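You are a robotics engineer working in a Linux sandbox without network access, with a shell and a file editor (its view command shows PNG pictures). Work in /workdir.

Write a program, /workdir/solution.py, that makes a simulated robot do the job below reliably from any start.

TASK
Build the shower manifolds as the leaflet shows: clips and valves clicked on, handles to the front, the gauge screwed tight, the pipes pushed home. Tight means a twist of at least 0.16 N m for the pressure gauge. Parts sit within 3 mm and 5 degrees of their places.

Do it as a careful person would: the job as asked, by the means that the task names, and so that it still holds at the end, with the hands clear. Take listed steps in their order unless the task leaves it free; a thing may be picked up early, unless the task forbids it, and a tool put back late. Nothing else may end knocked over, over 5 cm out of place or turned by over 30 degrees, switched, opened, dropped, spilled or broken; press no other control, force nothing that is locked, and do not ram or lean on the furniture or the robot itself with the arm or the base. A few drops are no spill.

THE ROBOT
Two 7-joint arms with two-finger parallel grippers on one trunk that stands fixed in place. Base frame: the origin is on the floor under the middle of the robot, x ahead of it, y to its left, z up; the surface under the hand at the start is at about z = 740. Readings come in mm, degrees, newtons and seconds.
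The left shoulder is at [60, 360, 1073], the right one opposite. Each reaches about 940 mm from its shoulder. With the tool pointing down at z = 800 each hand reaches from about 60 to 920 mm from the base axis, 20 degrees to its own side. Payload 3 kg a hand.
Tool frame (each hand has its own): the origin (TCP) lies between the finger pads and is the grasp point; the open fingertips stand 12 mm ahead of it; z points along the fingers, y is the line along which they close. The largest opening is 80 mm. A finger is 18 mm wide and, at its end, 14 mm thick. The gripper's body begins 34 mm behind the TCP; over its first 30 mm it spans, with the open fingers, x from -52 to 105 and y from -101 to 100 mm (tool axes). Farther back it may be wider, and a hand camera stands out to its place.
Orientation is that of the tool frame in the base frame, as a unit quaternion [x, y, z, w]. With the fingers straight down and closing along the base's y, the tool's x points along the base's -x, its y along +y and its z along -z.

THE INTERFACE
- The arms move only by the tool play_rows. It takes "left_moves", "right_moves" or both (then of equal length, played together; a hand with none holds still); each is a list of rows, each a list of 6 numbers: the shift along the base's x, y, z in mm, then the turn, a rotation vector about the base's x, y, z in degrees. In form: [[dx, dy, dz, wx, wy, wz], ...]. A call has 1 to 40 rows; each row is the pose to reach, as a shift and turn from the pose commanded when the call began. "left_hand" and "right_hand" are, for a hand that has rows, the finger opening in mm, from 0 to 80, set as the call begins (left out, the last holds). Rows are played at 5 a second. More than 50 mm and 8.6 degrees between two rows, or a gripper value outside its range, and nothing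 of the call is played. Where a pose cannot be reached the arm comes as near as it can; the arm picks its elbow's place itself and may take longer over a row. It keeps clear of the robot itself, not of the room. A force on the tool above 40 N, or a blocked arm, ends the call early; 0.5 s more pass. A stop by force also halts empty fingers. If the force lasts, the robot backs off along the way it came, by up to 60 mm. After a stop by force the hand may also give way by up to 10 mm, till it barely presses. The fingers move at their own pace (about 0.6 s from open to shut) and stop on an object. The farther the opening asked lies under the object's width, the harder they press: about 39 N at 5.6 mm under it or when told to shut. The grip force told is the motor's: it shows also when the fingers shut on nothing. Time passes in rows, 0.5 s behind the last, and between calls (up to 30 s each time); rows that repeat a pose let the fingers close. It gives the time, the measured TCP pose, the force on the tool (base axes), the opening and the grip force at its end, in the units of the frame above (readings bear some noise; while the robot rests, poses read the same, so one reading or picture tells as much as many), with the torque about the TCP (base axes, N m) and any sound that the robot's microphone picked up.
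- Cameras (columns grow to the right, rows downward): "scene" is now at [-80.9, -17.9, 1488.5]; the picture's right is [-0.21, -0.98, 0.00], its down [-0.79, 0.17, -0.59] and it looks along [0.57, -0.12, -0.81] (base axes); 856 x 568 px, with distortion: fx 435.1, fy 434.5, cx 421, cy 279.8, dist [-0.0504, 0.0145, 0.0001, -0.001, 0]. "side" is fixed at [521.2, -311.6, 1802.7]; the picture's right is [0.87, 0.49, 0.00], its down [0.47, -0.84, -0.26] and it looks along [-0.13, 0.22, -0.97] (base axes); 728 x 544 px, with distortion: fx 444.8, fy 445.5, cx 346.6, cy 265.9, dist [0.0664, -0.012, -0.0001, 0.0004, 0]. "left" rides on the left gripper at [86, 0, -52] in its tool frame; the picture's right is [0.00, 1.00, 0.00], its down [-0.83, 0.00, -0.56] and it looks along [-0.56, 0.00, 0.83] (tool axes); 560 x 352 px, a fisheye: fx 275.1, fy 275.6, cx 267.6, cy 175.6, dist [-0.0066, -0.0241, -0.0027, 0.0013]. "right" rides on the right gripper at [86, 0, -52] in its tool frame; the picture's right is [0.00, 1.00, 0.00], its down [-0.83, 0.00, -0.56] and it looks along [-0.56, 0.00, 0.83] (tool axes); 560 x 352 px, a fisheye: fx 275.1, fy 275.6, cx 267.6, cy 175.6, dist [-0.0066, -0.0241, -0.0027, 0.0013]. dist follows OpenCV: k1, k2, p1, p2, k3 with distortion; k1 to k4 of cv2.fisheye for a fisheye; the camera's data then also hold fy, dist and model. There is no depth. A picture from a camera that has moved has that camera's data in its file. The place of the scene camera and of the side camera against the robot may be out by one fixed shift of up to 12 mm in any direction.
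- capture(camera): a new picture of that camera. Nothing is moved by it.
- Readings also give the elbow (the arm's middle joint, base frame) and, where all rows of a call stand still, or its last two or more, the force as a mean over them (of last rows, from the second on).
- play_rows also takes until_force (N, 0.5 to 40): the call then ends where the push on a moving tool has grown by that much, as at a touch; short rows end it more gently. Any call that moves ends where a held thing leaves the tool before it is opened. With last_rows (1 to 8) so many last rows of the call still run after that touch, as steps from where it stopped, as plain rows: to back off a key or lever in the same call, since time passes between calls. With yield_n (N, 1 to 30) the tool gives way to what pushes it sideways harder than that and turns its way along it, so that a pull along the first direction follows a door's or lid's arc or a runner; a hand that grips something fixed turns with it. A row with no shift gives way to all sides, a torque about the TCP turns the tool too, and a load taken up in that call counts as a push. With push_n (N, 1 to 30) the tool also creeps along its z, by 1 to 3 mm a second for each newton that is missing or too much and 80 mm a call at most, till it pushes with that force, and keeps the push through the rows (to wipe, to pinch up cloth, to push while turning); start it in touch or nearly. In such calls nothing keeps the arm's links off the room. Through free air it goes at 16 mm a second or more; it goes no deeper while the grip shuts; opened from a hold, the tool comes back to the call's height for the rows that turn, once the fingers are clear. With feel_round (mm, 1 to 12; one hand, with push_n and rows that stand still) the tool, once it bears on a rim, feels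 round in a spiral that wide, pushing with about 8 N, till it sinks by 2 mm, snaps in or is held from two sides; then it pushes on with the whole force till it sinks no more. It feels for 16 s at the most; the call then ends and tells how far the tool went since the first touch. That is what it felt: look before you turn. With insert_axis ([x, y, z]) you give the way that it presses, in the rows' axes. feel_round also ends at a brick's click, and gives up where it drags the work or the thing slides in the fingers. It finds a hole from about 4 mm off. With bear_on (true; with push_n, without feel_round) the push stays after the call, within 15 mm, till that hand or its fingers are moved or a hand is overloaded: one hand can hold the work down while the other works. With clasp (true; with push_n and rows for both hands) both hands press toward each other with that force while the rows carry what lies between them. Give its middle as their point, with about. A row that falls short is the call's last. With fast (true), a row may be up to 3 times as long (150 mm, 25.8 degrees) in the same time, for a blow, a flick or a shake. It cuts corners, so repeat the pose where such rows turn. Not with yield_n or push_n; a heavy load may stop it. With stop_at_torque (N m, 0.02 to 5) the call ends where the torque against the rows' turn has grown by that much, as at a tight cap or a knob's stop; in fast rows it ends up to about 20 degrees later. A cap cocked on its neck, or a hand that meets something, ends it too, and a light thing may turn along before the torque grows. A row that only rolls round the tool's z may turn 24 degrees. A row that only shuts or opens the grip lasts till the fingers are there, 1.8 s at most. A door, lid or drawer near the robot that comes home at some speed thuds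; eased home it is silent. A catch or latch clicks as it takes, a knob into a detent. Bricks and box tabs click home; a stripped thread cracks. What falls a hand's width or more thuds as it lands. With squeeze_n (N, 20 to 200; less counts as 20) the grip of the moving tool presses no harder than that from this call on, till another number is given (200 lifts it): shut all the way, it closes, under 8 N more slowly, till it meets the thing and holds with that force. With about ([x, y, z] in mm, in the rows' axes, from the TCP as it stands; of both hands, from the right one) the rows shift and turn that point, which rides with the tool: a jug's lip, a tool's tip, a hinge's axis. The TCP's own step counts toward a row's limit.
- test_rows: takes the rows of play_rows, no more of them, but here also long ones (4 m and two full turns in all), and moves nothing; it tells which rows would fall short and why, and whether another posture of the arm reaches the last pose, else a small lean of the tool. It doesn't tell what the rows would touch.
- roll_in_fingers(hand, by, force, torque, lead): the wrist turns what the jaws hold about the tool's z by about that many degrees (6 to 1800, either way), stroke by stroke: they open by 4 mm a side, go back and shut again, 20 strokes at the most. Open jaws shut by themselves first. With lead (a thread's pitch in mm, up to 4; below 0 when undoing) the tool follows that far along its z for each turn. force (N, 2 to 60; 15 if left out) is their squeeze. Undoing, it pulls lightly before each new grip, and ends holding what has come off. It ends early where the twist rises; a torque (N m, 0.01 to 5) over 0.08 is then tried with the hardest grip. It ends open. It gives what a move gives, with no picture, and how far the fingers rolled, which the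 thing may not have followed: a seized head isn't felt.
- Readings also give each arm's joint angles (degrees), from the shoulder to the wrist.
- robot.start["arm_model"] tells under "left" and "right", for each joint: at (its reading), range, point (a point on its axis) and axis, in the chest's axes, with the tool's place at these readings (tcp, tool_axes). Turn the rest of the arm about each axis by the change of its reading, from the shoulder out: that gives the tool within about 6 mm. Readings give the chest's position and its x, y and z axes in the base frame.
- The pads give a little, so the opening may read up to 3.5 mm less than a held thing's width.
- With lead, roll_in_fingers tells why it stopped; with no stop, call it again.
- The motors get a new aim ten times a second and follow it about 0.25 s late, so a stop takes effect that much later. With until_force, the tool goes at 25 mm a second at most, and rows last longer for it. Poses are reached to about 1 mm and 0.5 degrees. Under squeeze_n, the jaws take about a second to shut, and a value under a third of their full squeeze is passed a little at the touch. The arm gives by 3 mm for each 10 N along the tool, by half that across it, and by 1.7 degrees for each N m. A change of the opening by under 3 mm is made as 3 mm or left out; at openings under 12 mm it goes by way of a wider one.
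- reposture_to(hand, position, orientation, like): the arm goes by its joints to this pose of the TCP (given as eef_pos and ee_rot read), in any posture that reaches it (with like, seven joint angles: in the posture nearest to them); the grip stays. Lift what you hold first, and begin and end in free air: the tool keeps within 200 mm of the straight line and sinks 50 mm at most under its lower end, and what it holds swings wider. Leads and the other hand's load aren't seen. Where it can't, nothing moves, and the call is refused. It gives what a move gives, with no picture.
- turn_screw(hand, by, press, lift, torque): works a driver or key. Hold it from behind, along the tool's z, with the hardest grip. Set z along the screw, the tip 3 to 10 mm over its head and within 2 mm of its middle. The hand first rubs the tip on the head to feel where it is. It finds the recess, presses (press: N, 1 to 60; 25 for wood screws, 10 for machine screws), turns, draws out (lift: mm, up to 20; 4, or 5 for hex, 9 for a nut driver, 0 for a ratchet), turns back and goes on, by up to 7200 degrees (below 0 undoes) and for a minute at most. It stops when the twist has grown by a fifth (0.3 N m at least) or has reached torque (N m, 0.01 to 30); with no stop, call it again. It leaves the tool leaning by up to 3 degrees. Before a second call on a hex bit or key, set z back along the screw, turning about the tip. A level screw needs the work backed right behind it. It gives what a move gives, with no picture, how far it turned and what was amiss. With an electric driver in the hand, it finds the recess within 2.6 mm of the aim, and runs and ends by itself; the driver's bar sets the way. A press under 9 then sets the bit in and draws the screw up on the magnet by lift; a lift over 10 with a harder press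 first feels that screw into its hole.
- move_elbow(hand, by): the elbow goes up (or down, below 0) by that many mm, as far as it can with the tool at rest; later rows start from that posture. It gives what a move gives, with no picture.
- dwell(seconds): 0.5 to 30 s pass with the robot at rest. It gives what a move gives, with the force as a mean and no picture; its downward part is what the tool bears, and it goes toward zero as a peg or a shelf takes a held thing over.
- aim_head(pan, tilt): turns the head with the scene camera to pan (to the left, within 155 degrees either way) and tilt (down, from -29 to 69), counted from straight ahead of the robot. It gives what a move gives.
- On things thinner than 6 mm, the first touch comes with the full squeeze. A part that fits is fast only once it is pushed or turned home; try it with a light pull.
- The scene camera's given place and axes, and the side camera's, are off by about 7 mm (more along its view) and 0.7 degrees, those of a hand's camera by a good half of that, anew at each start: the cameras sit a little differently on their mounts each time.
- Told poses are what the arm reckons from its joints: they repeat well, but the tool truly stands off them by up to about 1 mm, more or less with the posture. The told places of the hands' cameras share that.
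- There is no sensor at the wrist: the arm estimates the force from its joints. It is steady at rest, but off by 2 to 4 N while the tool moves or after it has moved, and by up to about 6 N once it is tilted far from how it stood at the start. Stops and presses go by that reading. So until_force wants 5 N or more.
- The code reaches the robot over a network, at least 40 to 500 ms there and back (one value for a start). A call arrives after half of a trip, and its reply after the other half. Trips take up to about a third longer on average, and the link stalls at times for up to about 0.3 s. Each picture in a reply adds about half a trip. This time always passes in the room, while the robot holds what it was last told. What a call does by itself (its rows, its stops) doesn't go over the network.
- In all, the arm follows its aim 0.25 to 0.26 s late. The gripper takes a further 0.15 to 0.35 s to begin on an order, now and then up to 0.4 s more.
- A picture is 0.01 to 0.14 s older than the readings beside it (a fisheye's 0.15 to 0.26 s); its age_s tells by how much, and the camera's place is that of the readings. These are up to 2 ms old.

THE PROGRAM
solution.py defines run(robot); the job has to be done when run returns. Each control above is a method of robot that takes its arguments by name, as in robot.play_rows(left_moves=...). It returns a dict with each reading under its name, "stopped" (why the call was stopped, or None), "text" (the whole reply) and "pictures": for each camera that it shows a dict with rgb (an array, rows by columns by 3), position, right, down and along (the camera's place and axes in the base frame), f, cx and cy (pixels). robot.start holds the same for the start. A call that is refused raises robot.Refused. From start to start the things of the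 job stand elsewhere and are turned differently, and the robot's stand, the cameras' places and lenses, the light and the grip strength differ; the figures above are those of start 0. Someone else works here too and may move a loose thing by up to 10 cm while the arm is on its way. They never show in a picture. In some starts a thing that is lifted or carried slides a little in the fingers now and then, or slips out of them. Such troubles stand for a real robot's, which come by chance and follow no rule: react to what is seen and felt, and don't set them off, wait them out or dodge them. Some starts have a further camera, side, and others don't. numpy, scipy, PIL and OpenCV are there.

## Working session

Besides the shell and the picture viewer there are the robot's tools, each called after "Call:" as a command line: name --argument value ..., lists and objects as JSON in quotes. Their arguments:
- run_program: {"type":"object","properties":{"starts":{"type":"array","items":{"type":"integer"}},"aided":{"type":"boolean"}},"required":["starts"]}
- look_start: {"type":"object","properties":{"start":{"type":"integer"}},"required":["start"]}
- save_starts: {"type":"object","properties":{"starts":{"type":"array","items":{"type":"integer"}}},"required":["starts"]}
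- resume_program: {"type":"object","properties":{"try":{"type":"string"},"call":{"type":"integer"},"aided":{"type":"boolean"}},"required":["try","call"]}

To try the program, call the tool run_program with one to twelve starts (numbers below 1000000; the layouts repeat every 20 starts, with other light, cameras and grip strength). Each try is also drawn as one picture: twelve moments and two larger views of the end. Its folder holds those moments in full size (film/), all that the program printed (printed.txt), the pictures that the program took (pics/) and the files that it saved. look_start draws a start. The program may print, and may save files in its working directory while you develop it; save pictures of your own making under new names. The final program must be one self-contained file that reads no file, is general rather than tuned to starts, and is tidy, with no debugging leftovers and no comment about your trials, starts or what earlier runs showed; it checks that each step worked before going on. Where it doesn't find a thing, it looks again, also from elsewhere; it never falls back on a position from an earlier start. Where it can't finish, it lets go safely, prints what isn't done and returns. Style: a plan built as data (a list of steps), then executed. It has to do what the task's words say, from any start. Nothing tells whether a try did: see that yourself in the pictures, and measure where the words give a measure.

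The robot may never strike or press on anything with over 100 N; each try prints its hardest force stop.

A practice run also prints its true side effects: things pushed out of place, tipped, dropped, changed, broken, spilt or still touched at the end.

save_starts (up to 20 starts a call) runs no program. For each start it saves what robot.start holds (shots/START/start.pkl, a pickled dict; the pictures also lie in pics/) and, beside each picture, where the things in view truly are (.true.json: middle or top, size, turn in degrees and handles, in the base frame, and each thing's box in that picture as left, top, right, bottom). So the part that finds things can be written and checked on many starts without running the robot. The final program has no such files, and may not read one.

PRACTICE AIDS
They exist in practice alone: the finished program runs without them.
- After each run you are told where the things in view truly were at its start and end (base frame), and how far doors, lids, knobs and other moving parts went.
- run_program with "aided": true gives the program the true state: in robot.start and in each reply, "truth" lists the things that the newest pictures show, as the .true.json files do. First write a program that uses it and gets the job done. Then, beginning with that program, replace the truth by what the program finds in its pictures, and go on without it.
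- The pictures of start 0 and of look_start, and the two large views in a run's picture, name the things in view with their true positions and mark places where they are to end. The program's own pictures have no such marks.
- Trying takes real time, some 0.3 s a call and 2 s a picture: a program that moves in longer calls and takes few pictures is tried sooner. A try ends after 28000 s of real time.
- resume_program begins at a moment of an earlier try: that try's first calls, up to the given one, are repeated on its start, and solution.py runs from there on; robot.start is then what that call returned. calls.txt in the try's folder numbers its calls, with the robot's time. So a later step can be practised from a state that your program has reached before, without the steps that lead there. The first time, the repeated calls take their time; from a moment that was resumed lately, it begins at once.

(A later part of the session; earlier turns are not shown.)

```bash
cd /workdir && cat src/g_move.py src/h_survey.py src/i_hold.py
```

```text
# ---------------------------------------------------------------- moving about

MARGIN = 14.0


class Space:
    """The room that one hand has, with the part that it holds."""

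    def __init__(self, bench, points):
        self.bench, self.points = bench, points

    def room(self, solids, far=25.0):
        """The least gap between the solids and anything else."""
        corners = np.vstack([s.corners() for s in solids])
        lo, hi = corners.min(0) - far, corners.max(0) + far
        near = self.points[self.points[:, 2] > lo[2]]
        near = near[((near > lo) & (near < hi)).all(1)]
        gap = min(far, float((corners[:, 2] - self.bench.floor(corners)).min()) + 3)
        return clearance(near, solids, gap) if len(near) else gap


def outfit(pose, opening, part=None, grip=None):
    """The solids of a hand at a pose, with those of the part in it."""
    return placed(hand_solids(opening), pose) + (placed(part.shape, pose @ grip) if part else [])


def raised(pose, height):
    return Pose((pose.t[0], pose.t[1], max(height, pose.t[2])), pose.R)


def facing(yaw, tilt=0.0):
    """A tool that points down, turned by yaw and leaning by tilt with its camera up."""
    return turn(yaw * EZ) @ turn(tilt * EY) @ DOWN


class Crew:
    """The robot with its two arms at the bench."""

    def __init__(self, robot):
        self.robot, self.bench = robot, None
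        self.arms = {side: Arm(robot, side) for side in ("left", "right")}
        self.done, self.sought, self.failed = set(), None, []

    def other(self, arm):
        return self.arms["left" if arm.side == "right" else "right"]

    def nearest(self, point):
        return self.arms["left" if point[1] > 0 else "right"]

    def forget(self, part):
        """Takes the part off the bench's lists; if it was mounted, its step is to be done again."""
        if part.step:
            del self.bench.mounted[part.step.name]
            self.done.discard(part.step.name)
            part.step = None
        else:
            self.bench.loose.remove(part)

    def space(self, arm):
        mate = self.other(arm)
        hand = surface_points(outfit(mate.pose, mate.opening, mate.part, mate.grip), 9.0)
        return Space(self.bench, np.vstack([self.bench.obstacles(), hand]))

    def park(self, arm):
        x, y, _ = self.bench.plate.t
        aside = Pose((np.clip(x - 30, 430, 520), y + 470 * arm.outward, self.bench.table + 250), DOWN)
        if arm.goal.gap(aside)[0] > 30:
            self.fly(arm, aside)

    def travel(self, arm, target, opening=None):
        """Goes to the target, with the other hand out of the way unless it holds something."""
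        if not self.other(arm).part:
            self.park(self.other(arm))
        self.sought = (arm, target)
        self.fly(arm, target, opening)

    def fly(self, arm, target, opening=None):
        """Up as far as needed, across and down to the target; if need be by a detour, on which the posture may change."""
        space, start, width = self.space(arm), arm.goal, max(arm.opening, opening or 0)

        def leg(a, b):
            for height in np.arange(max(a.t[2], b.t[2]), self.bench.table + 460, 15):
                ends = [raised(a, height), raised(b, height)]
                if all(space.room(outfit(p, width, arm.part, arm.grip), MARGIN) >= MARGIN for p in arm.path(ends, 18, 9)):
                    return ends
            raise Trouble(f"no free way for the {arm.side} hand")

        def pruned(*poses):
            return [p for before, p in zip((arm.goal, *poses), poses) if max(p.gap(before)) > 0.5] or poses[-1:]

        route = pruned(*leg(start, target), target)
        if not arm.can_follow(*route):
            first, second = arm.at_ease(start), arm.at_ease(target)
            out, across, back = leg(start, first), leg(first, second), leg(second, target)
            route = pruned(*out, *across, *back, target)
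            if not arm.can_follow(*route):
                height = max(across[0].t[2] + 60, self.bench.table + 280)
                arm.move(*pruned(*out, raised(first, height)))
                if arm.pose.t[2] < height - 40:
                    raise Trouble(f"the {arm.side} arm does not come up")
                arm.reposture(raised(second, height))
                route = pruned(*back, target)
        why = arm.move(*route, opening=opening)
        if why == "short" and arm.pose.gap(target)[0] < 25:
            why = arm.move(target)
        if why:
            raise Trouble(f"the {arm.side} arm stopped on its way ({why})")

    def glance(self, arm, spot, distance, yaw, tilt):
        """A picture of the spot; yaw counts toward the robot's middle."""
        space = Space(self.bench, self.bench.obstacles())
        for farther, more in ((0, 0), (0, 12), (0, -12), (60, 0), (0, 24), (60, 12), (60, -12)):
            pose = arm.viewpoint(spot, distance + farther, -arm.outward * yaw, tilt + more)
            if arm.kin.solve(pose) is not None and space.room(outfit(pose, 80)) > 15:
                self.travel(arm, pose, opening=80)
                return [arm.look()]
        log("  no viewpoint", spot, distance, yaw, tilt)  #DEV
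        return []

    def look_round(self, arm, spot, ways):
        return [view for way in ways for view in self.glance(arm, spot, *way)]


# ---------------------------------------------------------------- looking the work over

PLATE_VIEWS = ((260, 0, 15), (230, 45, 5), (210, 90, 0), (260, 90, 28), (230, -45, 10))
TRAY_VIEWS = ((290, 0, 12), (290, 45, 22), (280, 90, 10))
SEARCH_VIEWS = ((260, -30, 25), (260, 30, 8), (250, 90, 25))
HEAP_VIEWS = ((330, 90, 30), (300, 90, -5), (320, 30, 10))


def find_plate(crew):
    """The plate's rough place, from the head's camera."""
    robot = crew.robot
    picture = robot.start["pictures"]["scene"]
    for pan, tilt in ((-10, 52), (10, 48), (-30, 48), (-10, 38)):
        view = View(picture)
        plate, score = spot_plate([view], (500, -50), (350, 550), 740 + BOARD)
        x, share, _, _ = fit(lambda x: [(view.pose, placed(PLATE, plate.nudged(x)))], (8, 8, 0, 0, 0, 4), [view])
        if score > 0.8 and share > 0.4:
            return plate.nudged(x)
        for arm in crew.arms.values():
            arm.move(raised(arm.goal, 1080), Pose((430, 520 * arm.outward, 1080), DOWN))
        robot.aim_head(pan=pan, tilt=tilt)
        picture = robot.capture(camera="scene")["pictures"]["scene"]
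    raise Trouble("the mounting plate is not to be seen")


def calibrate(crew, arm):
    """Finds from pictures of the plate and the fingers how the camera sits on the hand; gives the plate's pose."""
    plate = crew.bench.plate
    views = crew.look_round(arm, plate((0, 20, 0)), PLATE_VIEWS)
    bare = [View(v.picture) for v in views]
    plate = spot_plate(views[:1], plate.t[:2], (160, 230), plate.t[2])[0]
    x = fit(lambda x: [(views[0].pose, placed(PLATE, plate.nudged(x)))], (8, 8, 0, 0, 0, 4), views[:1], spans=(12, 8, 5))[0]
    plate, mount = plate.nudged(x), Pose()
    for wobble, spans in ((0, (14, 10, 7, 5)), (0.3, (4, 3, 2))):
        def model(x):
            cameras = [v.told @ mount.nudged(x[6:12]) for v in views]
            solids = placed(PLATE, plate.nudged(x[:6]))
            return ([(c.shifted(d), solids) for c, d in zip(cameras, x[12:].reshape(-1, 3))]
                    + [(c, placed(pad_solids(80), v.tool)) for c, v in zip(cameras, views)])

        sigma = [9, 9, 4, 0.1, 0.1, 2, 4, 4, 4, 0.5, 0.5, 0.5] + [wobble] * 3 * len(views)
        x, share, _, spread = fit(model, sigma, views + bare, spans=spans)
        plate, mount = plate.nudged(x[:6]), mount.nudged(x[6:12])
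        log("  calibrate", arm.side, round(share, 2), plate.t, rotvec(plate.R), mount.t, rotvec(mount.R), x[12:])  #DEV
    if len(views) < 3 or share < 0.6:
        raise Trouble(f"the {arm.side} camera does not make out the plate")
    arm.mount = mount
    return plate


def survey_tray(crew, arm):
    bench = crew.bench
    near = bench.plate((-10, 325 * arm.outward, 0))
    views = crew.look_round(arm, near + 25 * EZ, TRAY_VIEWS)
    tray, score = spot_tray(views, near[:2], bench.table + TRAY_HEIGHT)
    log("  tray", arm.side, tray.t, round(heading(tray.R[:, 0]), 1), round(score, 2))  #DEV
    if score > 0.3:
        bench.trays[arm.side] = tray
    else:
        tray = Pose(near, bench.plate.R)
    bench.loose += detect(views, tray.t[:2], TRAY + 55, STOCK[arm.side], bench, 0.55)
    if arm.side == "left":
        behind = tray((TRAY[0] + 50, -30, 20))
        views += crew.look_round(arm, behind, HEAP_VIEWS)
        bench.clutter = np.vstack([bench.clutter, cloth_points(views, tray((TRAY[0] + 110, 0, 0))[:2], (130, 240), bench.table)])
    else:
        bench.keep_out_behind(tray, TRAY[0] + 15, (-60, 160))


def survey(crew, _step):
    """Learns where the plate, the trays and the parts are."""
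    left, right = crew.arms["left"], crew.arms["right"]
    bench = crew.bench = Bench(find_plate(crew))
    bench.keep_out_behind(bench.plate, 175, (-260, 140))
    bench.plate = calibrate(crew, right)
    survey_tray(crew, right)
    shift = bench.plate.t - calibrate(crew, left).t
    left.shift, left.bias = left.shift + shift, left.bias + shift
    survey_tray(crew, left)
    for part in bench.loose: log("  found", part, part.middle, part.pose.R[2], round(part.score, 2))  #DEV


def take_stock(crew, where):
    """Looks for parts that have gone from their places: first round a point, then all over the table."""
    bench = crew.bench
    spots = [bench.plate((x, y, 0)) for x in (0, -170, 190) for y in (0, 320, -320)]
    spots = sorted(spots, key=lambda s: np.linalg.norm(s - where) + 2 * abs(bench.plate.inv()(s)[0]))
    for spot, ways in [(where, TRAY_VIEWS)] + [(s, SEARCH_VIEWS) for s in spots]:
        spot = vec(spot[0], spot[1], bench.table + 30)
        views = crew.look_round(crew.nearest(spot), spot, ways)
        if not views:
            continue
        for part in bench.parts():
            if np.abs(part.middle - spot)[:2].max() < 170 and is_gone(part, views, bench.solids(part)):
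                log("  gone", part, part.middle)  #DEV
                crew.forget(part)
        found = detect(views, spot[:2], (210, 210), bench.missing(), bench, 0.6) if bench.missing() else []
        for part in found:
            part.confirmed = True
            log("  found", part, part.middle, part.pose.R[2], round(part.score, 2))  #DEV
        bench.loose += found
        if not bench.missing():
            return


# ---------------------------------------------------------------- choosing grips

ENOUGH, LEAST = 6.0, 1.5
ROUND = range(0, 360, 15)
LEANS = (0, 12, -12, 24)


def crowding(gap):
    """What it costs to work with no more than this gap."""
    return 6 * (ENOUGH - min(gap, ENOUGH)) if gap >= LEAST else np.inf


class Hold:
    """A way to hold a part: the tool's pose in the part's frame and the width between the pads."""

    def __init__(self, tool, width, cost=0.0):
        self.tool, self.width, self.cost = tool, width, cost
        self.opening = min(width + 13, 80) if width else 0


def usable(kind, holds):
    """Those of the holds in which the open hand keeps clear of the part itself."""
    for hold in holds:
        hold.cost += crowding(clearance(hold.tool.inv()(POINTS[kind]), hand_solids(hold.opening), ENOUGH) + 1.5)
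    return [hold for hold in holds if hold.cost < np.inf]


def from_above(at, width, yaws, leans=LEANS):
    return [Hold(Pose(at, facing(yaw, lean)), width, abs(lean)) for yaw in yaws for lean in leans]


MOUNTING_HOLDS = {kind: usable(kind, holds) for kind, holds in {
    "manifold": from_above((-14, 0, 19), 24, (0, 180), (0, 10, -10)),
    "clip": from_above((0, 0, 28), 51, (90, -90)),
    "gauge": from_above((0, 0, 37), 50, ROUND, (0,)),
    "valve": from_above((0, 0, 58), 25.4, ROUND),
    "pipe": from_above((0, 0, 78), 15.5, ROUND)}.items()}

# Where else the pads can take a part: a point, the line along which they close (None: any across its axis), width, cost.
PINCHES = {
    "manifold": [((-14, 0, 12), EY, 24, 0), ((-14, 0, 12), EZ, 24, 0)],
    "clip": [((0, 0, 3), EX, 51, 0), ((0, 0, 18), EX, 51, 0), ((0, 0, 26), EY, 15.4, 5), ((0, 0, 27.4), EZ, 4.8, 10)]
    + [((x, 0, 12), line, width, 15) for x in (-23.4, 23.4) for line, width in ((EX, 3.9), (EY, 15.4))],
    "gauge": [((0, 0, 11), None, 21, 0), ((0, 0, 36), None, 50, 0)],
    "valve": [((0, 0, 4), None, 25.4, 0), ((0, 0, 60), None, 25.4, 0), ((0, 0, 32), EZ, 64, 5),
              ((-7.9, 0, 32), EX, 38.6, 20)],
    "pipe": [((0, 0, z), None, 15.5, 0) for z in (12, 30, 45, 60, 78)],
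}

# The other poses, in a part's own frame, in which it looks the same; FREE_TURNING parts do at any turn as well.
GUISES = {"manifold": [Pose()], "clip": [Pose(), level((0, 0, 0), 180)], "gauge": [Pose()],
          "valve": [Pose(), Pose((0, 0, 64), turn(180 * EX))], "pipe": [Pose(), Pose((0, 0, 90), turn(180 * EX))]}
FREE_TURNING = ("gauge", "pipe")


def upright_guises(kind):
    if kind in FREE_TURNING:
        return [level((0, 0, 0), yaw) for yaw in range(0, 360, 30)]
    return [guise for guise in GUISES[kind] if guise.R[2, 2] > 0]


def lacking(tool, width, bench):
    """How much higher the tool has to be for its fingertips to clear the floor."""
    tips = tool([(x, side * (width / 2 + y), 12) for x in (-9, 9) for side in (-1, 1) for y in (0, 18)])
    return max((bench.floor(tips) + 1 - tips[:, 2]).max(), 0)


def resting_holds(kind, pose, bench):
    """The holds from above that a part offers as it rests, with the fingertips off the floor."""
    holds, axis = [], pose.R[:, 2]
    for point, line, width, cost in PINCHES[kind]:
        if line is not None:
            lines = [(pose.R @ line, 0)]
        elif abs(axis[2]) > 0.9:
            lines = [(pose.R @ turn(yaw * EZ) @ EX, 0) for yaw in range(0, 180, 20)]
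        else:
            lines = [(turn(roll * axis) @ unit(np.cross(axis, EZ)), abs(roll)) for roll in (0, 10, -10)]
        for y, roll in [(side * y, roll) for y, roll in lines for side in (-1, 1) if abs(y[2]) < 0.5]:
            z = unit(y[2] * y - EZ)
            for lean in LEANS + (-24,):
                tool = Pose(pose(point), np.column_stack([np.cross(y, z), y, z]) @ turn(lean * EY))
                lack = lacking(tool, width, bench)
                if lack < 7.5:
                    holds.append(Hold(pose.inv() @ tool.shifted(lack * EZ), width, cost + abs(lean) + 2 * roll + lack))
    return usable(kind, holds)


def nearest_rest(kind, up):
    """The resting pose in which this direction of the part comes nearest to pointing up."""
    turns = upright_guises(kind) if kind in FREE_TURNING else [Pose()]
    return max((resting @ guise @ spin for resting, _, _ in RESTS[kind] for guise in GUISES[kind] for spin in turns),
               key=lambda pose: pose.R[2] @ up)


def backed(tool, distance):
    return tool.shifted(-distance * tool.R[:, 2])


def cheapest(options, surcharge):
    """Of (estimate, option) pairs the one that costs least with its surcharge: (cost, option)."""
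    best = (np.inf, None)
    for estimate, option in sorted(options, key=lambda pair: pair[0]):
        if estimate >= best[0]:
            break
        cost = estimate + surcharge(option)
        if cost < best[0]:
            best = (cost, option)
    return best


# A hand in a hold on a part that is at a pose.
Stance = namedtuple("Stance", "arm pose hold")
# How a part gets from one stance to another; if two hands share the work, they meet with the part at that pose.
Way = namedtuple("Way", "cost part start end meeting")


class Planner:
    """Finds ways to move one part among the others."""

    def __init__(self, crew, part, *without):
        self.crew, self.bench, self.part, self.known = crew, crew.bench, part, {}
        self.space = Space(self.bench, self.bench.obstacles(part, *without))

    def estimate(self, stance):
        """The cost of a stance as far as it is quickly told: a lean, a twisted wrist, the other arm's side."""
        arm, tool = stance.arm, stance.pose @ stance.hold.tool
        across = (self.bench.plate.t[1] - tool.t[1]) * arm.outward
        if across > 300 or tool.R[2, 2] > -0.7:
            return np.inf
        yaw = abs(wrap(heading(-tool.R[:, 0]) + 25 * arm.outward))
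        return stance.hold.cost + 0.05 * yaw + 0.3 * max(yaw - 100, 0) + 0.3 * max(across - 130, 0)

    def judge(self, stance):
        """The rest of its cost: want of room or reach, and having failed there before."""
        arm, tool = stance.arm, stance.pose @ stance.hold.tool
        cost = crowding(self.space.room(outfit(tool, stance.hold.opening), ENOUGH))
        for up in (0, 60, 110):
            joints = arm.kin.solve(tool.shifted(up * EZ)) if cost < np.inf else None
            if joints is None:
                return np.inf
            cost += max(joints[3] - 163, 0) + max(30 - joints[3], 0) / 2
        gaps = [pose.gap(tool) for who, pose in self.crew.failed if who is arm]
        return cost + 25 * sum(distance < 70 and turned < 20 for distance, turned in gaps)

    def surcharge(self, stances):
        total = 0.0
        for stance in stances:
            if total < np.inf and stance not in self.known:
                self.known[stance] = self.judge(stance)
            total += self.known.get(stance, 0.0)
        return total

    def best(self, stances, count=1):
        """The few cheapest of the stances that work, as (cost, stance)."""
        options, chosen = [(self.estimate(stance), stance) for stance in stances], []
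        while len(chosen) < count:
            cost, stance = cheapest(options, lambda s: self.surcharge([s]))
            if stance is None:
                break
            chosen.append((cost, stance))
            options = [option for option in options if option[1] is not stance]
        return chosen

    def direct(self, pose, seats):
        """One hand takes the part as it is to be mounted."""
        starts = [Stance(arm, pose @ guise, hold) for guise in GUISES[self.part.kind]
                  for arm in self.crew.arms.values() for hold in MOUNTING_HOLDS[self.part.kind]]
        options = [(first + self.estimate(end), (start, end)) for start in starts
                   if (first := self.estimate(start)) < np.inf for end in [start._replace(pose=s) for s in seats]]
        cost, stances = cheapest(options, self.surcharge)
        return Way(cost, self.part, *stances, None) if stances else None

    def handed_on(self, pose, seats):
        """One hand takes the part as it lies, and the other takes it over as it is to be mounted."""
        kind = self.part.kind
        for arm in sorted(self.crew.arms.values(), key=lambda a: (self.bench.plate.t[1] - pose.t[1]) * a.outward):
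            starts = [Stance(arm, guise, hold) for guise in [pose @ g for g in GUISES[kind] if g.R[2, 2] < 0] + [pose]
                      for hold in resting_holds(kind, guise, self.bench)
                      if np.linalg.norm(hold.tool.t - MOUNTING_HOLDS[kind][0].tool.t) > 23 and hold.tool.R[2, 0] < 0.5]
            starts = self.best(starts, 4)
            ends = [Stance(self.crew.other(arm), seat, hold) for seat in seats for hold in MOUNTING_HOLDS[kind]]
            ends = self.best(ends, 8) if starts else []
            pairs = [(first + second, start, end) for first, start in starts for second, end in ends]
            for cost, start, end in sorted(pairs, key=lambda pair: pair[0]):
                meeting = self.meeting(start, end)
                if meeting:
                    return Way(cost + 100, self.part, start, end, meeting)
        return None

    def meeting(self, *stances):
        """A pose of the part in the air at which both hands can hold it, or None."""
        left, right = sorted(stances, key=lambda stance: stance.arm.side)
        hands = [outfit(stance.hold.tool, stance.hold.opening) for stance in (left, right)]
        if clearance(surface_points(hands[0], 6.0), hands[1], ENOUGH) < 3:
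            return None
        a, b = left.hold.tool.R[:, 2], right.hold.tool.R[:, 2]
        y = unit(b - a)
        up = -(a + b) if angle(a, b) < 160 else left.hold.tool.R[:, 0]
        x = unit(np.cross(y, up))
        frame = np.array([x, y, np.cross(x, y)])
        for roll, pitch in ((0, 0), (15, 0), (-15, 0), (0, -25), (0, -60), (0, 25), (0, -90), (0, 90), (0, 180)):
            R = turn(pitch * EY) @ turn(roll * EX) @ frame
            for height in (130, 160, 190, 230, 270):
                for spot in ((470, 0), (470, -90), (470, 90)):
                    pose = Pose(vec(*spot, self.bench.table + height) - R @ MIDDLE[self.part.kind], R)
                    if (all(self.space.room(placed(hand, pose), 22) >= 22 for hand in hands)
                            and all(s.arm.kin.solve(backed(pose @ s.hold.tool, back), 12) is not None
                                    for s in stances for back in (0, 60))):
                        return pose
        return None

    def to_seat(self, pose, seats):
        return self.direct(pose, seats) or self.handed_on(pose, seats)

    def free_spots(self, avoid):
        """Level places on the trays and the plate with room about them, as (cost, point)."""
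        bench, points = self.bench, self.space.points
        spots = [tray((x, y, 0)) for tray in bench.trays.values() for x in range(-120, 121, 15) for y in range(-75, 76, 15)]
        spots = np.array(spots + [bench.plate((x, -142, 0)) for x in (-60, 0, 60)])
        low, tall = (cKDTree(points[points[:, 2] > bench.table + z, :2]).query(spots[:, :2])[0] for z in (14, 45))
        costs = 0.05 * np.linalg.norm(spots - self.part.middle, axis=1) + 2 * np.maximum(45 - low, 0)
        costs += 0.3 * np.maximum(120 - tall, 0)
        chosen = []
        for cost, spot in sorted(zip(costs, spots), key=lambda pair: pair[0]):
            if (len(chosen) < 12 and all(np.linalg.norm(spot - other) > 40 for _, other in chosen)
                    and (avoid is None or np.linalg.norm((spot - avoid)[:2]) > 140)):
                chosen.append((cost, spot))
        return chosen

    def put_aside(self, starts, seats=None, avoid=None, worst=30.0):
        """From one of the (cost, stance) pairs to a free spot: one from which it gets to a seat, or one far from a point."""
        options, spots = [], self.free_spots(avoid)
        for first, start in starts:
            resting = nearest_rest(self.part.kind, -start.hold.tool.R[:, 2])
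            lack = lacking(Pose(spots[0][1]) @ resting @ start.hold.tool, start.hold.width, self.bench)
            for second, spot in spots:
                ends = [start._replace(pose=level(spot + lack * EZ, yaw) @ resting) for yaw in range(0, 360, 30)]
                options += [(first + second + self.estimate(end), (start, end)) for end in ends]
        for cost, (start, end) in sorted(options, key=lambda pair: pair[0])[:300]:
            if (cost < np.inf and self.space.room(placed(self.part.shape, end.pose.shifted(3 * EZ)), ENOUGH) > 5
                    and self.surcharge([end]) < worst and (seats is None or self.to_seat(end.pose, seats))):
                return Way(cost, self.part, start, end, None)
        return None

    def aside(self, seats=None, avoid=None):
        """A way to move the part from where it rests to a free spot."""
        kind, pose = self.part.kind, self.part.pose
        holds = resting_holds(kind, pose, self.bench) + MOUNTING_HOLDS[kind]
        return self.put_aside(self.best([Stance(a, pose, h) for a in self.crew.arms.values() for h in holds], 3), seats, avoid)


def making_room(crew, parts, seats):
    """A way to shift one of the parts, or else a neighbour that hems it in, so that it can be mounted afterwards."""
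    for part in parts:
        way = Planner(crew, part).aside(seats)
        if way:
            return way
    pairs = [(np.linalg.norm((other.middle - part.middle)[:2]), part, other)
             for part in parts for other in crew.bench.loose if other is not part]
    pairs = [pair[1:] for pair in sorted(pairs, key=lambda pair: pair[0]) if pair[0] < 140]
    freeing = (pair for pair in pairs if Planner(crew, *pair).to_seat(pair[0].pose, seats))
    for candidates in (freeing, pairs):
        for part, other in candidates:
            way = Planner(crew, other).aside(avoid=part.middle)
            if way:
                return way
    raise Lost(f"no hand can get at a {parts[0]}", parts[0].middle)
```

```bash
cd /workdir && cat src/j_handle.py src/k_mount.py src/z_plan.py
```

```text
# ---------------------------------------------------------------- taking and holding

def hover(part, tool):
    """The tool's pose, raised till the fingertips are well over the part."""
    return raised(tool, max(part.points[:, 2].max() + 26, tool.t[2] + 30))


def close_in(arm, part, approach, tool):
    """Brings the open fingers round the part."""
    if arm.move(approach, tool, step=8, until_force=9) and arm.pose.gap(tool)[0] > 3:
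        arm.withdraw(approach.t - arm.pose.t)
        raise Lost(f"the fingers met something on their way to the {part}", part.middle)


def pick(crew, part, stance):
    """Looks closely at a loose part and lifts it."""
    (arm, part.pose, hold), bench = stance, crew.bench
    crew.travel(arm, hover(part, part.pose @ hold.tool), opening=hold.opening)
    views = [arm.look()]
    pose, share = refine(part, views, bench.solids(part), shift=3, lift=0.4, lean=0.4, spin=3, reach=8)
    log("  pick", part, round(share, 2), pose(MIDDLE[part.kind]) - part.middle, rotvec(pose.R @ part.pose.R.T), "hold", hold.tool.t, rotvec(hold.tool.R), round(hold.cost))  #DEV
    if share < (0.4 if part.confirmed else 0.52):
        crew.forget(part)
        raise Lost(f"the {part} is not where it was", part.middle)
    part.pose, tool = pose, pose @ hold.tool
    for other in bench.loose:
        near = other is not part and np.linalg.norm(other.middle - part.middle) < 130
        if near and not other.confirmed and is_gone(other, views, bench.solids(other)):
            crew.forget(other)
            raise Lost(f"a {other} is not where it was", other.middle)
    if Space(bench, bench.obstacles(part)).room(outfit(tool, hold.opening), ENOUGH) < 0:
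        raise Trouble(f"the {part} lies too close to something for that grip")
    close_in(arm, part, hover(part, tool), tool)
    arm.take(part, hold)
    crew.forget(part)
    if arm.move(tool.shifted(32 * EZ), step=12) not in (None, "short"):
        arm.release()
        arm.withdraw(50 * EZ)
        raise Lost(f"the {part} did not come up", part.middle)


def likely_slides(view, part, grip):
    """The grips, shifted and tilted between the pads, at which the part's borders show best."""
    steps = np.arange(-15, 15.1, 1.5)
    shifts, found = vec(*[(x, 0, z) for x in steps for z in steps]), []
    for tilt in np.arange(-36, 36.1, 2):
        tilted = Pose(R=turn(tilt * EY)) @ grip
        borders = outline(view, placed(part.shape, view.tool @ tilted), view.blockers, view.pose, step=7)
        if len(borders.u) > 12:
            pixels, across = view.project(borders.points[:, None] + shifts @ view.tool.R.T), 2.5 * borders.normal[:, None]
            shown = contrast(borders.inner, view.sample(pixels - across), view.sample(pixels + across))
            score = (shown * view.inside(pixels)).mean(0)
            found.append((score.max(), tilted.shifted(shifts[score.argmax()])))
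    return [grip for _, grip in sorted(found, key=lambda pair: -pair[0])[:5]]


def check_grip(arm, view, others):
    """Finds from the picture how the part sits in the fingers. Tells whether it has slid."""
    part = arm.part

    def fitted(start, play, spans):
        def grip(x):
            return Pose().nudged(x[:6]) @ start @ level((0, 0, 0), x[6])

        sigma = (play, 0.2 * arm.doubt, play, 0.15, play * 0.8, 0.4, {"valve": 4.0, "clip": 1.2}.get(part.kind, 0))
        x, share, count, _ = fit(lambda x: [(view.pose, placed(part.shape, view.tool @ grip(x)))], sigma, [view], others, spans)
        return share * min(1.0, count / 30), grip(x)

    share, grip = max((fitted(arm.grip, 0.6 * arm.doubt, spans) for spans in ((3, 3, 2), (8, 5, 3, 2))), key=lambda f: f[0])
    log("  grip", round(share, 2), grip.t - arm.grip.t, rotvec(grip.R @ arm.grip.R.T))  #DEV
    starts = [grip] + (likely_slides(view, part, arm.grip) if share < 0.8 else [])
    better, slid = max((fitted(start, 4.0, (6, 4, 3, 2)) for start in starts), key=lambda f: f[0])
    log("  loose", round(better, 2), slid.t - arm.grip.t, rotvec(slid.R @ arm.grip.R.T))  #DEV
    distance, turned = slid.gap(grip)
    if better > max(share + 0.07, 0.55) and (distance > 1.5 or turned > 2):
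        grip = slid
    elif share < 0.4:
        grip = arm.grip
    distance, turned = grip.gap(arm.grip)
    arm.grip, arm.doubt = grip, 1.0
    return distance > 5 or turned > 6


def hand_over(crew, giver, stance, meeting):
    """The other hand takes the part over in the air."""
    (taker, _, hold), part = stance, giver.part
    crew.travel(giver, meeting @ giver.grip.inv())
    if check_grip(giver, giver.look(), []):
        giver.move(meeting @ giver.grip.inv(), step=15)
    part.pose = giver.goal @ giver.grip
    crew.travel(taker, backed(part.pose @ hold.tool, 45), opening=hold.opening)
    hand = outfit(giver.goal, giver.opening)
    pose, share = refine(part, [taker.look()], placed(hand_solids(giver.opening, 1.5), giver.goal),
                         shift=2, lift=2, lean=2, spin=2, reach=12)
    log("  meet", round(share, 2), part.pose.inv()(pose.t), rotvec(part.pose.R.T @ pose.R))  #DEV
    if share < 0.35:
        raise Trouble(f"the {taker.side} hand does not see the {part} in the other")
    part.pose, tool = pose, pose @ hold.tool
    if clearance(surface_points(outfit(tool, hold.opening)), hand, ENOUGH) < 0:
        raise Trouble(f"the {part} has slid too far to be handed over")
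    close_in(taker, part, backed(tool, 35), tool)
    taker.take(part, hold, doubt=2.5)
    giver.release()
    giver.withdraw(-60 * giver.goal.R[:, 2])


def set_down(crew, stance):
    """Puts the held part down gently."""
    (arm, pose, hold), bench = stance, crew.bench
    part, tool = arm.part, pose @ hold.tool
    crew.travel(arm, tool.shifted(32 * EZ))
    check_grip(arm, arm.look(), bench.solids())
    righted = pose @ arm.grip.inv()
    righted = righted.shifted(lacking(righted, hold.width, bench) * EZ)
    if righted.gap(tool)[1] < 25 and Space(bench, bench.obstacles()).room(outfit(righted, hold.opening), ENOUGH) > 0:
        tool = righted
    arm.move(tool.shifted(22 * EZ), tool.shifted(-5 * EZ), step=4, until_force=6)
    arm.release()
    part.pose, part.confirmed = pose, False
    part.pose = pose.shifted((bench.floor(part.points).max() - part.points[:, 2].min()) * EZ)
    bench.loose.append(part)
    arm.withdraw(45 * EZ)


def put_away(crew, arm):
    """Frees the hand of what it holds."""
    arm.part.pose = arm.pose @ arm.grip
    planner = Planner(crew, arm.part)
    for worst in (30.0, 1000.0):
        for hold in (Hold(arm.grip.inv(), arm.hold.width), arm.hold):
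            way = planner.put_aside([(0.0, Stance(arm, arm.part.pose, hold))], worst=worst)
            if way:
                return set_down(crew, way.end)
    raise Trouble(f"there is no place to put the {arm.part} down")


def fetch(crew, step):
    """Gets a part for the step into a hand, held as it is mounted. Gives the stance in which that is done."""
    seats = [crew.bench.seat(step) @ guise for guise in upright_guises(step.sort[0])]
    for _ in range(6):
        parts = [part for part in crew.bench.loose if part.sort == step.sort]
        if not parts:
            raise Lost(f"no part for the {step.name} is in sight", seats[0].t)
        planners = [Planner(crew, part) for part in parts]
        ways = [way for p in planners if (way := p.direct(p.part.pose, seats))]
        ways = ways or [way for p in planners if (way := p.handed_on(p.part.pose, seats))]
        way = min(ways, key=lambda w: w.cost) if ways else making_room(crew, parts, seats)
        log("  way", "mount" if ways else "ASIDE", way.part, round(way.cost), way.start.arm.side, way.end.arm.side, way.part.middle, way.end.pose.t, way.meeting and way.meeting.t)  #DEV
        pick(crew, way.part, way.start)
        if way.meeting:
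            hand_over(crew, way.start.arm, way.end, way.meeting)
        if ways:
            return way.end
        set_down(crew, way.end)
    raise Trouble(f"no part for the {step.name} can be got at")


# ---------------------------------------------------------------- mounting

# How a part goes on: the height over its seat at which it meets the mouth, the push that sends it home, whether it clicks.
Joint = namedtuple("Joint", "mouth push clicks")
JOINTS = {"manifold": Joint(23, 0, False), "clip": Joint(13, 22, True), "gauge": Joint(10.9, 0, False),
          "valve": Joint(20, 26, True), "pipe": Joint(22, 18, False)}
STIFFNESS = 1.6
THREAD_PITCH = 1.5
TIGHT = 0.35
CHECK_VIEWS = ((200, 0, 10), (200, 70, 10))
FINAL_VIEWS = ((280, 0, 5), (280, 60, 5), (280, -45, 5))


def find_seat(bench, step, views, others):
    """The step's seat as the views show the thing that carries it, and the share of that thing's borders that show."""
    base = bench.mounted.get(step.base)
    solids = base.solids if base else placed(PLATE, bench.plate)
    rest_of_them = [s for part in bench.parts(base) for s in part.solids] + (placed(PLATE[2:], bench.plate) if base else [])
    seat = bench.seat(step)

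    def moved(x):
        return seat.nudged(vec(*x[:3], 0, 0, x[3]))

    def model(x):
        return [(view.pose, placed(solids, moved(x) @ seat.inv())) for view in views]

    x, share, count, _ = fit(model, (1.5, 1.5, 0.3, 0.15), views, rest_of_them + others, spans=(9, 5, 3, 2))
    log("  base", round(share, 2), count, x)  #DEV
    return moved(x), share


def line_up(crew, arm, step, guise):
    """Brings the held part over its seat. Gives the tool's pose at which it is home."""
    bench, part = crew.bench, arm.part
    for _ in range(3):
        crew.travel(arm, (bench.seat(step) @ guise @ arm.grip.inv()).shifted(33 * EZ))
        view = arm.look()
        slid = check_grip(arm, view, bench.solids())
        seat, share = find_seat(bench, step, [view], placed(part.shape, view.tool @ arm.grip))
        tool = seat @ guise @ arm.grip.inv()
        if share < 0.3:
            raise Lost(f"the seat of the {step.name} is not as it was", seat.t)
        if tool.R[2, 2] > -0.8 or Space(bench, bench.obstacles()).room(outfit(tool, arm.opening + 6), ENOUGH) < 0:
            raise Trouble(f"the {part} has slid too far in the fingers")
        if not slid:
            break
    return tool


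def enter(arm, tool, joint):
    """Lowers the held part into its mouth, feeling for it where it meets the rim. Tells whether it went in."""
    def is_in():
        return arm.pose.t[2] - tool.t[2] < joint.mouth - 2.2

    touched = arm.move(tool.shifted(27 * EZ), tool.shifted(-9 * EZ), step=3, until_force=7)
    log("  touch", round(arm.pose.t[2] - tool.t[2], 1))  #DEV
    if not touched or arm.pose.t[2] < tool.t[2] - 5:
        return False
    if is_in():
        return True
    arm.move(push_n=11, feel_round=3, insert_axis=[0, 0, -1], rest=3)
    went_in = is_in()
    log("  felt", arm.pose.t - tool.t)  #DEV
    arm.move(arm.goal.shifted(10 / STIFFNESS * EZ), step=3)
    arm.aim = arm.reading
    return went_in


def push(arm, force, travel):
    """Pushes straight down with the force; what is pushed may go down by that travel."""
    arm.move(arm.goal.shifted(-(travel + force / STIFFNESS + 5) * EZ), step=2, until_force=force, rest=0)


def screw_tight(arm):
    """Starts the thread under a light push, then turns on until a fresh grip meets the full twist at once."""
    arm.move(*[arm.goal.nudged(vec(0, 0, 0, 0, 0, -yaw)) for yaw in (90, 180)], swing=16, push_n=6)
    arm.part = None
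    for _ in range(6):
        arm.read(arm.robot.roll_in_fingers(hand=arm.side, by=1800, force=15, torque=TIGHT, lead=THREAD_PITCH))
        arm.aim = arm.reading
        note_move(arm, "roll")  #DEV
        if "twist" in (arm.reply["stopped"] or "") and abs(arm.reply["fingers rolled"]) < 60:
            return True
    return False


def press_on(crew, part):
    """Presses a part home with the shut fingertips. Tells whether it clicked."""
    top = POINTS[part.kind][:, 2].max()
    holds = from_above((0, 0, top + 12), 0, range(0, 360, 30))
    stances = Planner(crew, part).best([Stance(arm, part.pose, hold) for arm in crew.arms.values() for hold in holds])
    if not stances:
        raise Trouble(f"no hand can press on the {part}")
    arm, pose, hold = stances[0][1]
    tool, clicks = pose @ hold.tool, arm.clicks
    crew.travel(arm, tool.shifted(25 * EZ), opening=0)
    arm.move(tool.shifted(-9 * EZ), step=3, until_force=7)
    push(arm, JOINTS[part.kind].push + 4, 6)
    arm.withdraw(45 * EZ)
    return arm, arm.clicks > clicks


def adjust(crew, part, pose):
    """Grips a mounted part and slides or turns it to the pose."""
    holds = MOUNTING_HOLDS[part.kind]
    if part.kind == "manifold":
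        holds = from_above((-140, 0, 14), 21.8, (0, 180))
    stances = Planner(crew, part).best([Stance(arm, part.pose, hold) for arm in crew.arms.values() for hold in holds])
    if not stances:
        raise Trouble(f"no hand can set the {part} right")
    arm, _, hold = stances[0][1]
    tool = part.pose @ hold.tool
    crew.travel(arm, hover(part, tool), opening=hold.opening)
    arm.look()
    close_in(arm, part, hover(part, tool), tool)
    arm.take(part, hold)
    arm.move(pose @ hold.tool, step=1, swing=1.5, rest=2, until_force=18)
    arm.release()
    arm.withdraw(hover(part, tool).t - tool.t)
    part.pose = pose
    return arm


def measure(crew, part, views):
    """How a mounted part sits: its pose against its seat, and the share of its borders that show."""
    bench = crew.bench
    seat, _ = find_seat(bench, part.step, views, [])
    spin = 0 if part.kind in FREE_TURNING else 4
    pose, share = refine(part, views, bench.solids(part), shift=2.5, lift=4, lean=1.5, spin=spin, reach=9)
    off = min((seat.inv() @ pose @ guise for guise in GUISES[part.kind]), key=lambda p: p.gap(Pose())[1])
    log("  sits", part.step.name, round(share, 2), off.t, rotvec(off.R))  #DEV
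    return off, share


def fault(part, off):
    """What is wrong with a part that sits like this, or None."""
    sideways, yaw = np.hypot(*off.t[:2]), 0 if part.kind in FREE_TURNING else abs(heading(off.R[:, 0]))
    if sideways > 6 or off.t[2] > JOINTS[part.kind].mouth - 3 or angle(off.R[:, 2], EZ) > (2.5 if part.kind == "manifold" else 7):
        return "off"
    if off.t[2] > 3 and part.kind != "manifold":
        return "high"
    if (part.kind == "manifold" and abs(off.t[0]) > 1.8) or (part.kind == "valve" and yaw > 3.2):
        return "askew"
    return None


def confirm(crew, part, views, home=True):
    """Checks in the views that the part sits in its place, and mends what it can."""
    bench, step = crew.bench, part.step
    for _ in range(4):
        off, share = measure(crew, part, views)
        if share < 0.5 or fault(part, off):
            views = crew.look_round(crew.nearest(part.middle), part.middle, CHECK_VIEWS) or views
            off, share = measure(crew, part, views)
        wrong, seat = fault(part, off), bench.seat(step)
        if share < 0.35 or wrong == "off" or (wrong and part.kind == "gauge"):
            crew.forget(part)
            raise Lost(f"the {step.name} does not sit in its place", seat.t)
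        if wrong is None and home:
            part.pose = seat @ Pose((off.t[0], 0, 0)) if part.kind == "manifold" else seat
            return
        if wrong == "askew":
            part.pose = seat @ level((off.t[0] * (part.kind == "manifold"), 0, 0), heading(off.R[:, 0]) * (part.kind == "valve"))
            arm = adjust(crew, part, seat)
        else:
            arm, home = press_on(crew, part)[0], True
        views = [arm.look()]
    print(f"not sure: the {step.name} could not be set quite right")


def mount(crew, step):
    """Fetches a part, puts it on its seat and checks it."""
    bench, joint = crew.bench, JOINTS[step.sort[0]]
    if step.name in bench.mounted:
        part = bench.mounted[step.name]
        return confirm(crew, part, crew.look_round(crew.nearest(part.middle), part.middle, CHECK_VIEWS), not joint.clicks)
    arm, pose, _ = fetch(crew, step)
    part, clicks, guise = arm.part, arm.clicks, bench.seat(step).inv() @ pose
    for _ in range(3):
        tool = line_up(crew, arm, step, guise)
        if enter(arm, tool, joint):
            break
        arm.withdraw((tool.t[2] + 33 - arm.pose.t[2]) * EZ)
    else:
        raise Trouble(f"the {part} does not go onto its seat")
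    if joint.push:
        push(arm, joint.push, arm.pose.t[2] - tool.t[2])
        log("  pushed", round(arm.pose.t[2] - tool.t[2], 1), arm.clicks - clicks)  #DEV
    tight = part.kind != "gauge" or screw_tight(arm)
    arm.release()
    arm.withdraw(45 * EZ)
    if not tight:
        raise Lost("the gauge does not come tight", tool.t)
    part.pose, part.step, bench.mounted[step.name] = bench.seat(step), step, part
    confirm(crew, part, [arm.look()], arm.clicks > clicks or not joint.clicks)


def inspect(crew, _step):
    """Looks the whole work over once more."""
    bench = crew.bench
    views = crew.look_round(crew.nearest(bench.plate.t), bench.plate((0, 0, 60)), FINAL_VIEWS)
    for part in list(bench.mounted.values()):
        off, share = measure(crew, part, views)
        if share < 0.35 or fault(part, off):
            confirm(crew, part, views)


def recover(crew, trouble):
    """Empties the hands and finds the parts again after a trouble."""
    if crew.sought:
        crew.failed.append(crew.sought)
    for arm in crew.arms.values():
        if arm.part:
            put_away(crew, arm)
    if isinstance(trouble, Lost):
        take_stock(crew, trouble.where)


def clear_hands(crew, _step):
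    for arm in crew.arms.values():
        if arm.part:
            put_away(crew, arm)
    for arm in crew.arms.values():
        crew.park(arm)


# ---------------------------------------------------------------- the plan

class Step:
    """One thing to do; for a part to mount also its sort, the step that it sits on (None: the plate) and its seat there."""

    def __init__(self, action, name, sort=None, base=None, seat=None):
        self.action, self.name, self.sort, self.base, self.seat = action, name, sort, base, seat


ROWS = {"red": "hot", "blue": "cold"}
PORTS = [("red", 1), ("red", 2), ("blue", 1), ("blue", 2), ("blue", 3)]

PLAN = [
    Step(survey, "survey"),
    *[Step(mount, f"{row} manifold", ("manifold", colour), None, level((ROW_X[colour], 0, SEAT_Z), -90))
      for colour, row in ROWS.items()],
    *[Step(mount, f"{row} {end} clip", ("clip", "white"), None, Pose((ROW_X[colour], y, SEAT_Z + 0.8)))
      for end, y in zip(("left", "right"), CRADLE_Y) for colour, row in reversed(ROWS.items())],
    Step(mount, "gauge", ("gauge", "black"), "hot manifold", Pose((PITCH, 0, PORT_Z + 1.1))),
    *[Step(mount, f"{colour} valve {n}", ("valve", colour), f"{ROWS[colour]} manifold", level(((n - 2) * PITCH, 0, PORT_Z), 90))
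      for colour, n in PORTS],
    *[Step(mount, f"{colour} pipe {n}", ("pipe", colour), f"{colour} valve {n}", Pose((0, 0, 42.5))) for colour, n in PORTS],
    Step(inspect, "final check"),
    Step(clear_hands, "clearing the hands"),
]
ATTEMPTS = 5


def run(robot):
    crew, failures, trouble = Crew(robot), Counter(), None
    crew = dev_start(robot)  #DEV

    def remaining():
        return [step for step in PLAN if step.name not in crew.done]

    while remaining() and max(failures.values(), default=0) < ATTEMPTS:
        step = remaining()[0]
        try:
            if trouble is None:
                dev_step(crew, step)  #DEV
                step.action(crew, step)
                crew.done.add(step.name)
            elif step.action is not survey:
                recover(crew, trouble)
            trouble = None
        except (Trouble, robot.Refused) as error:
            print(f"{step.name}: {error}")
            log("!! TROUBLE", step.name, error)  #DEV
            failures[step.name] += 1
            trouble = error
    if remaining():
        print("not done:", ", ".join(step.name for step in remaining()))
        try:
            if crew.bench:
                clear_hands(crew, None)
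        except (Trouble, robot.Refused) as error:
            print(f"the hands are not clear: {error}")
```

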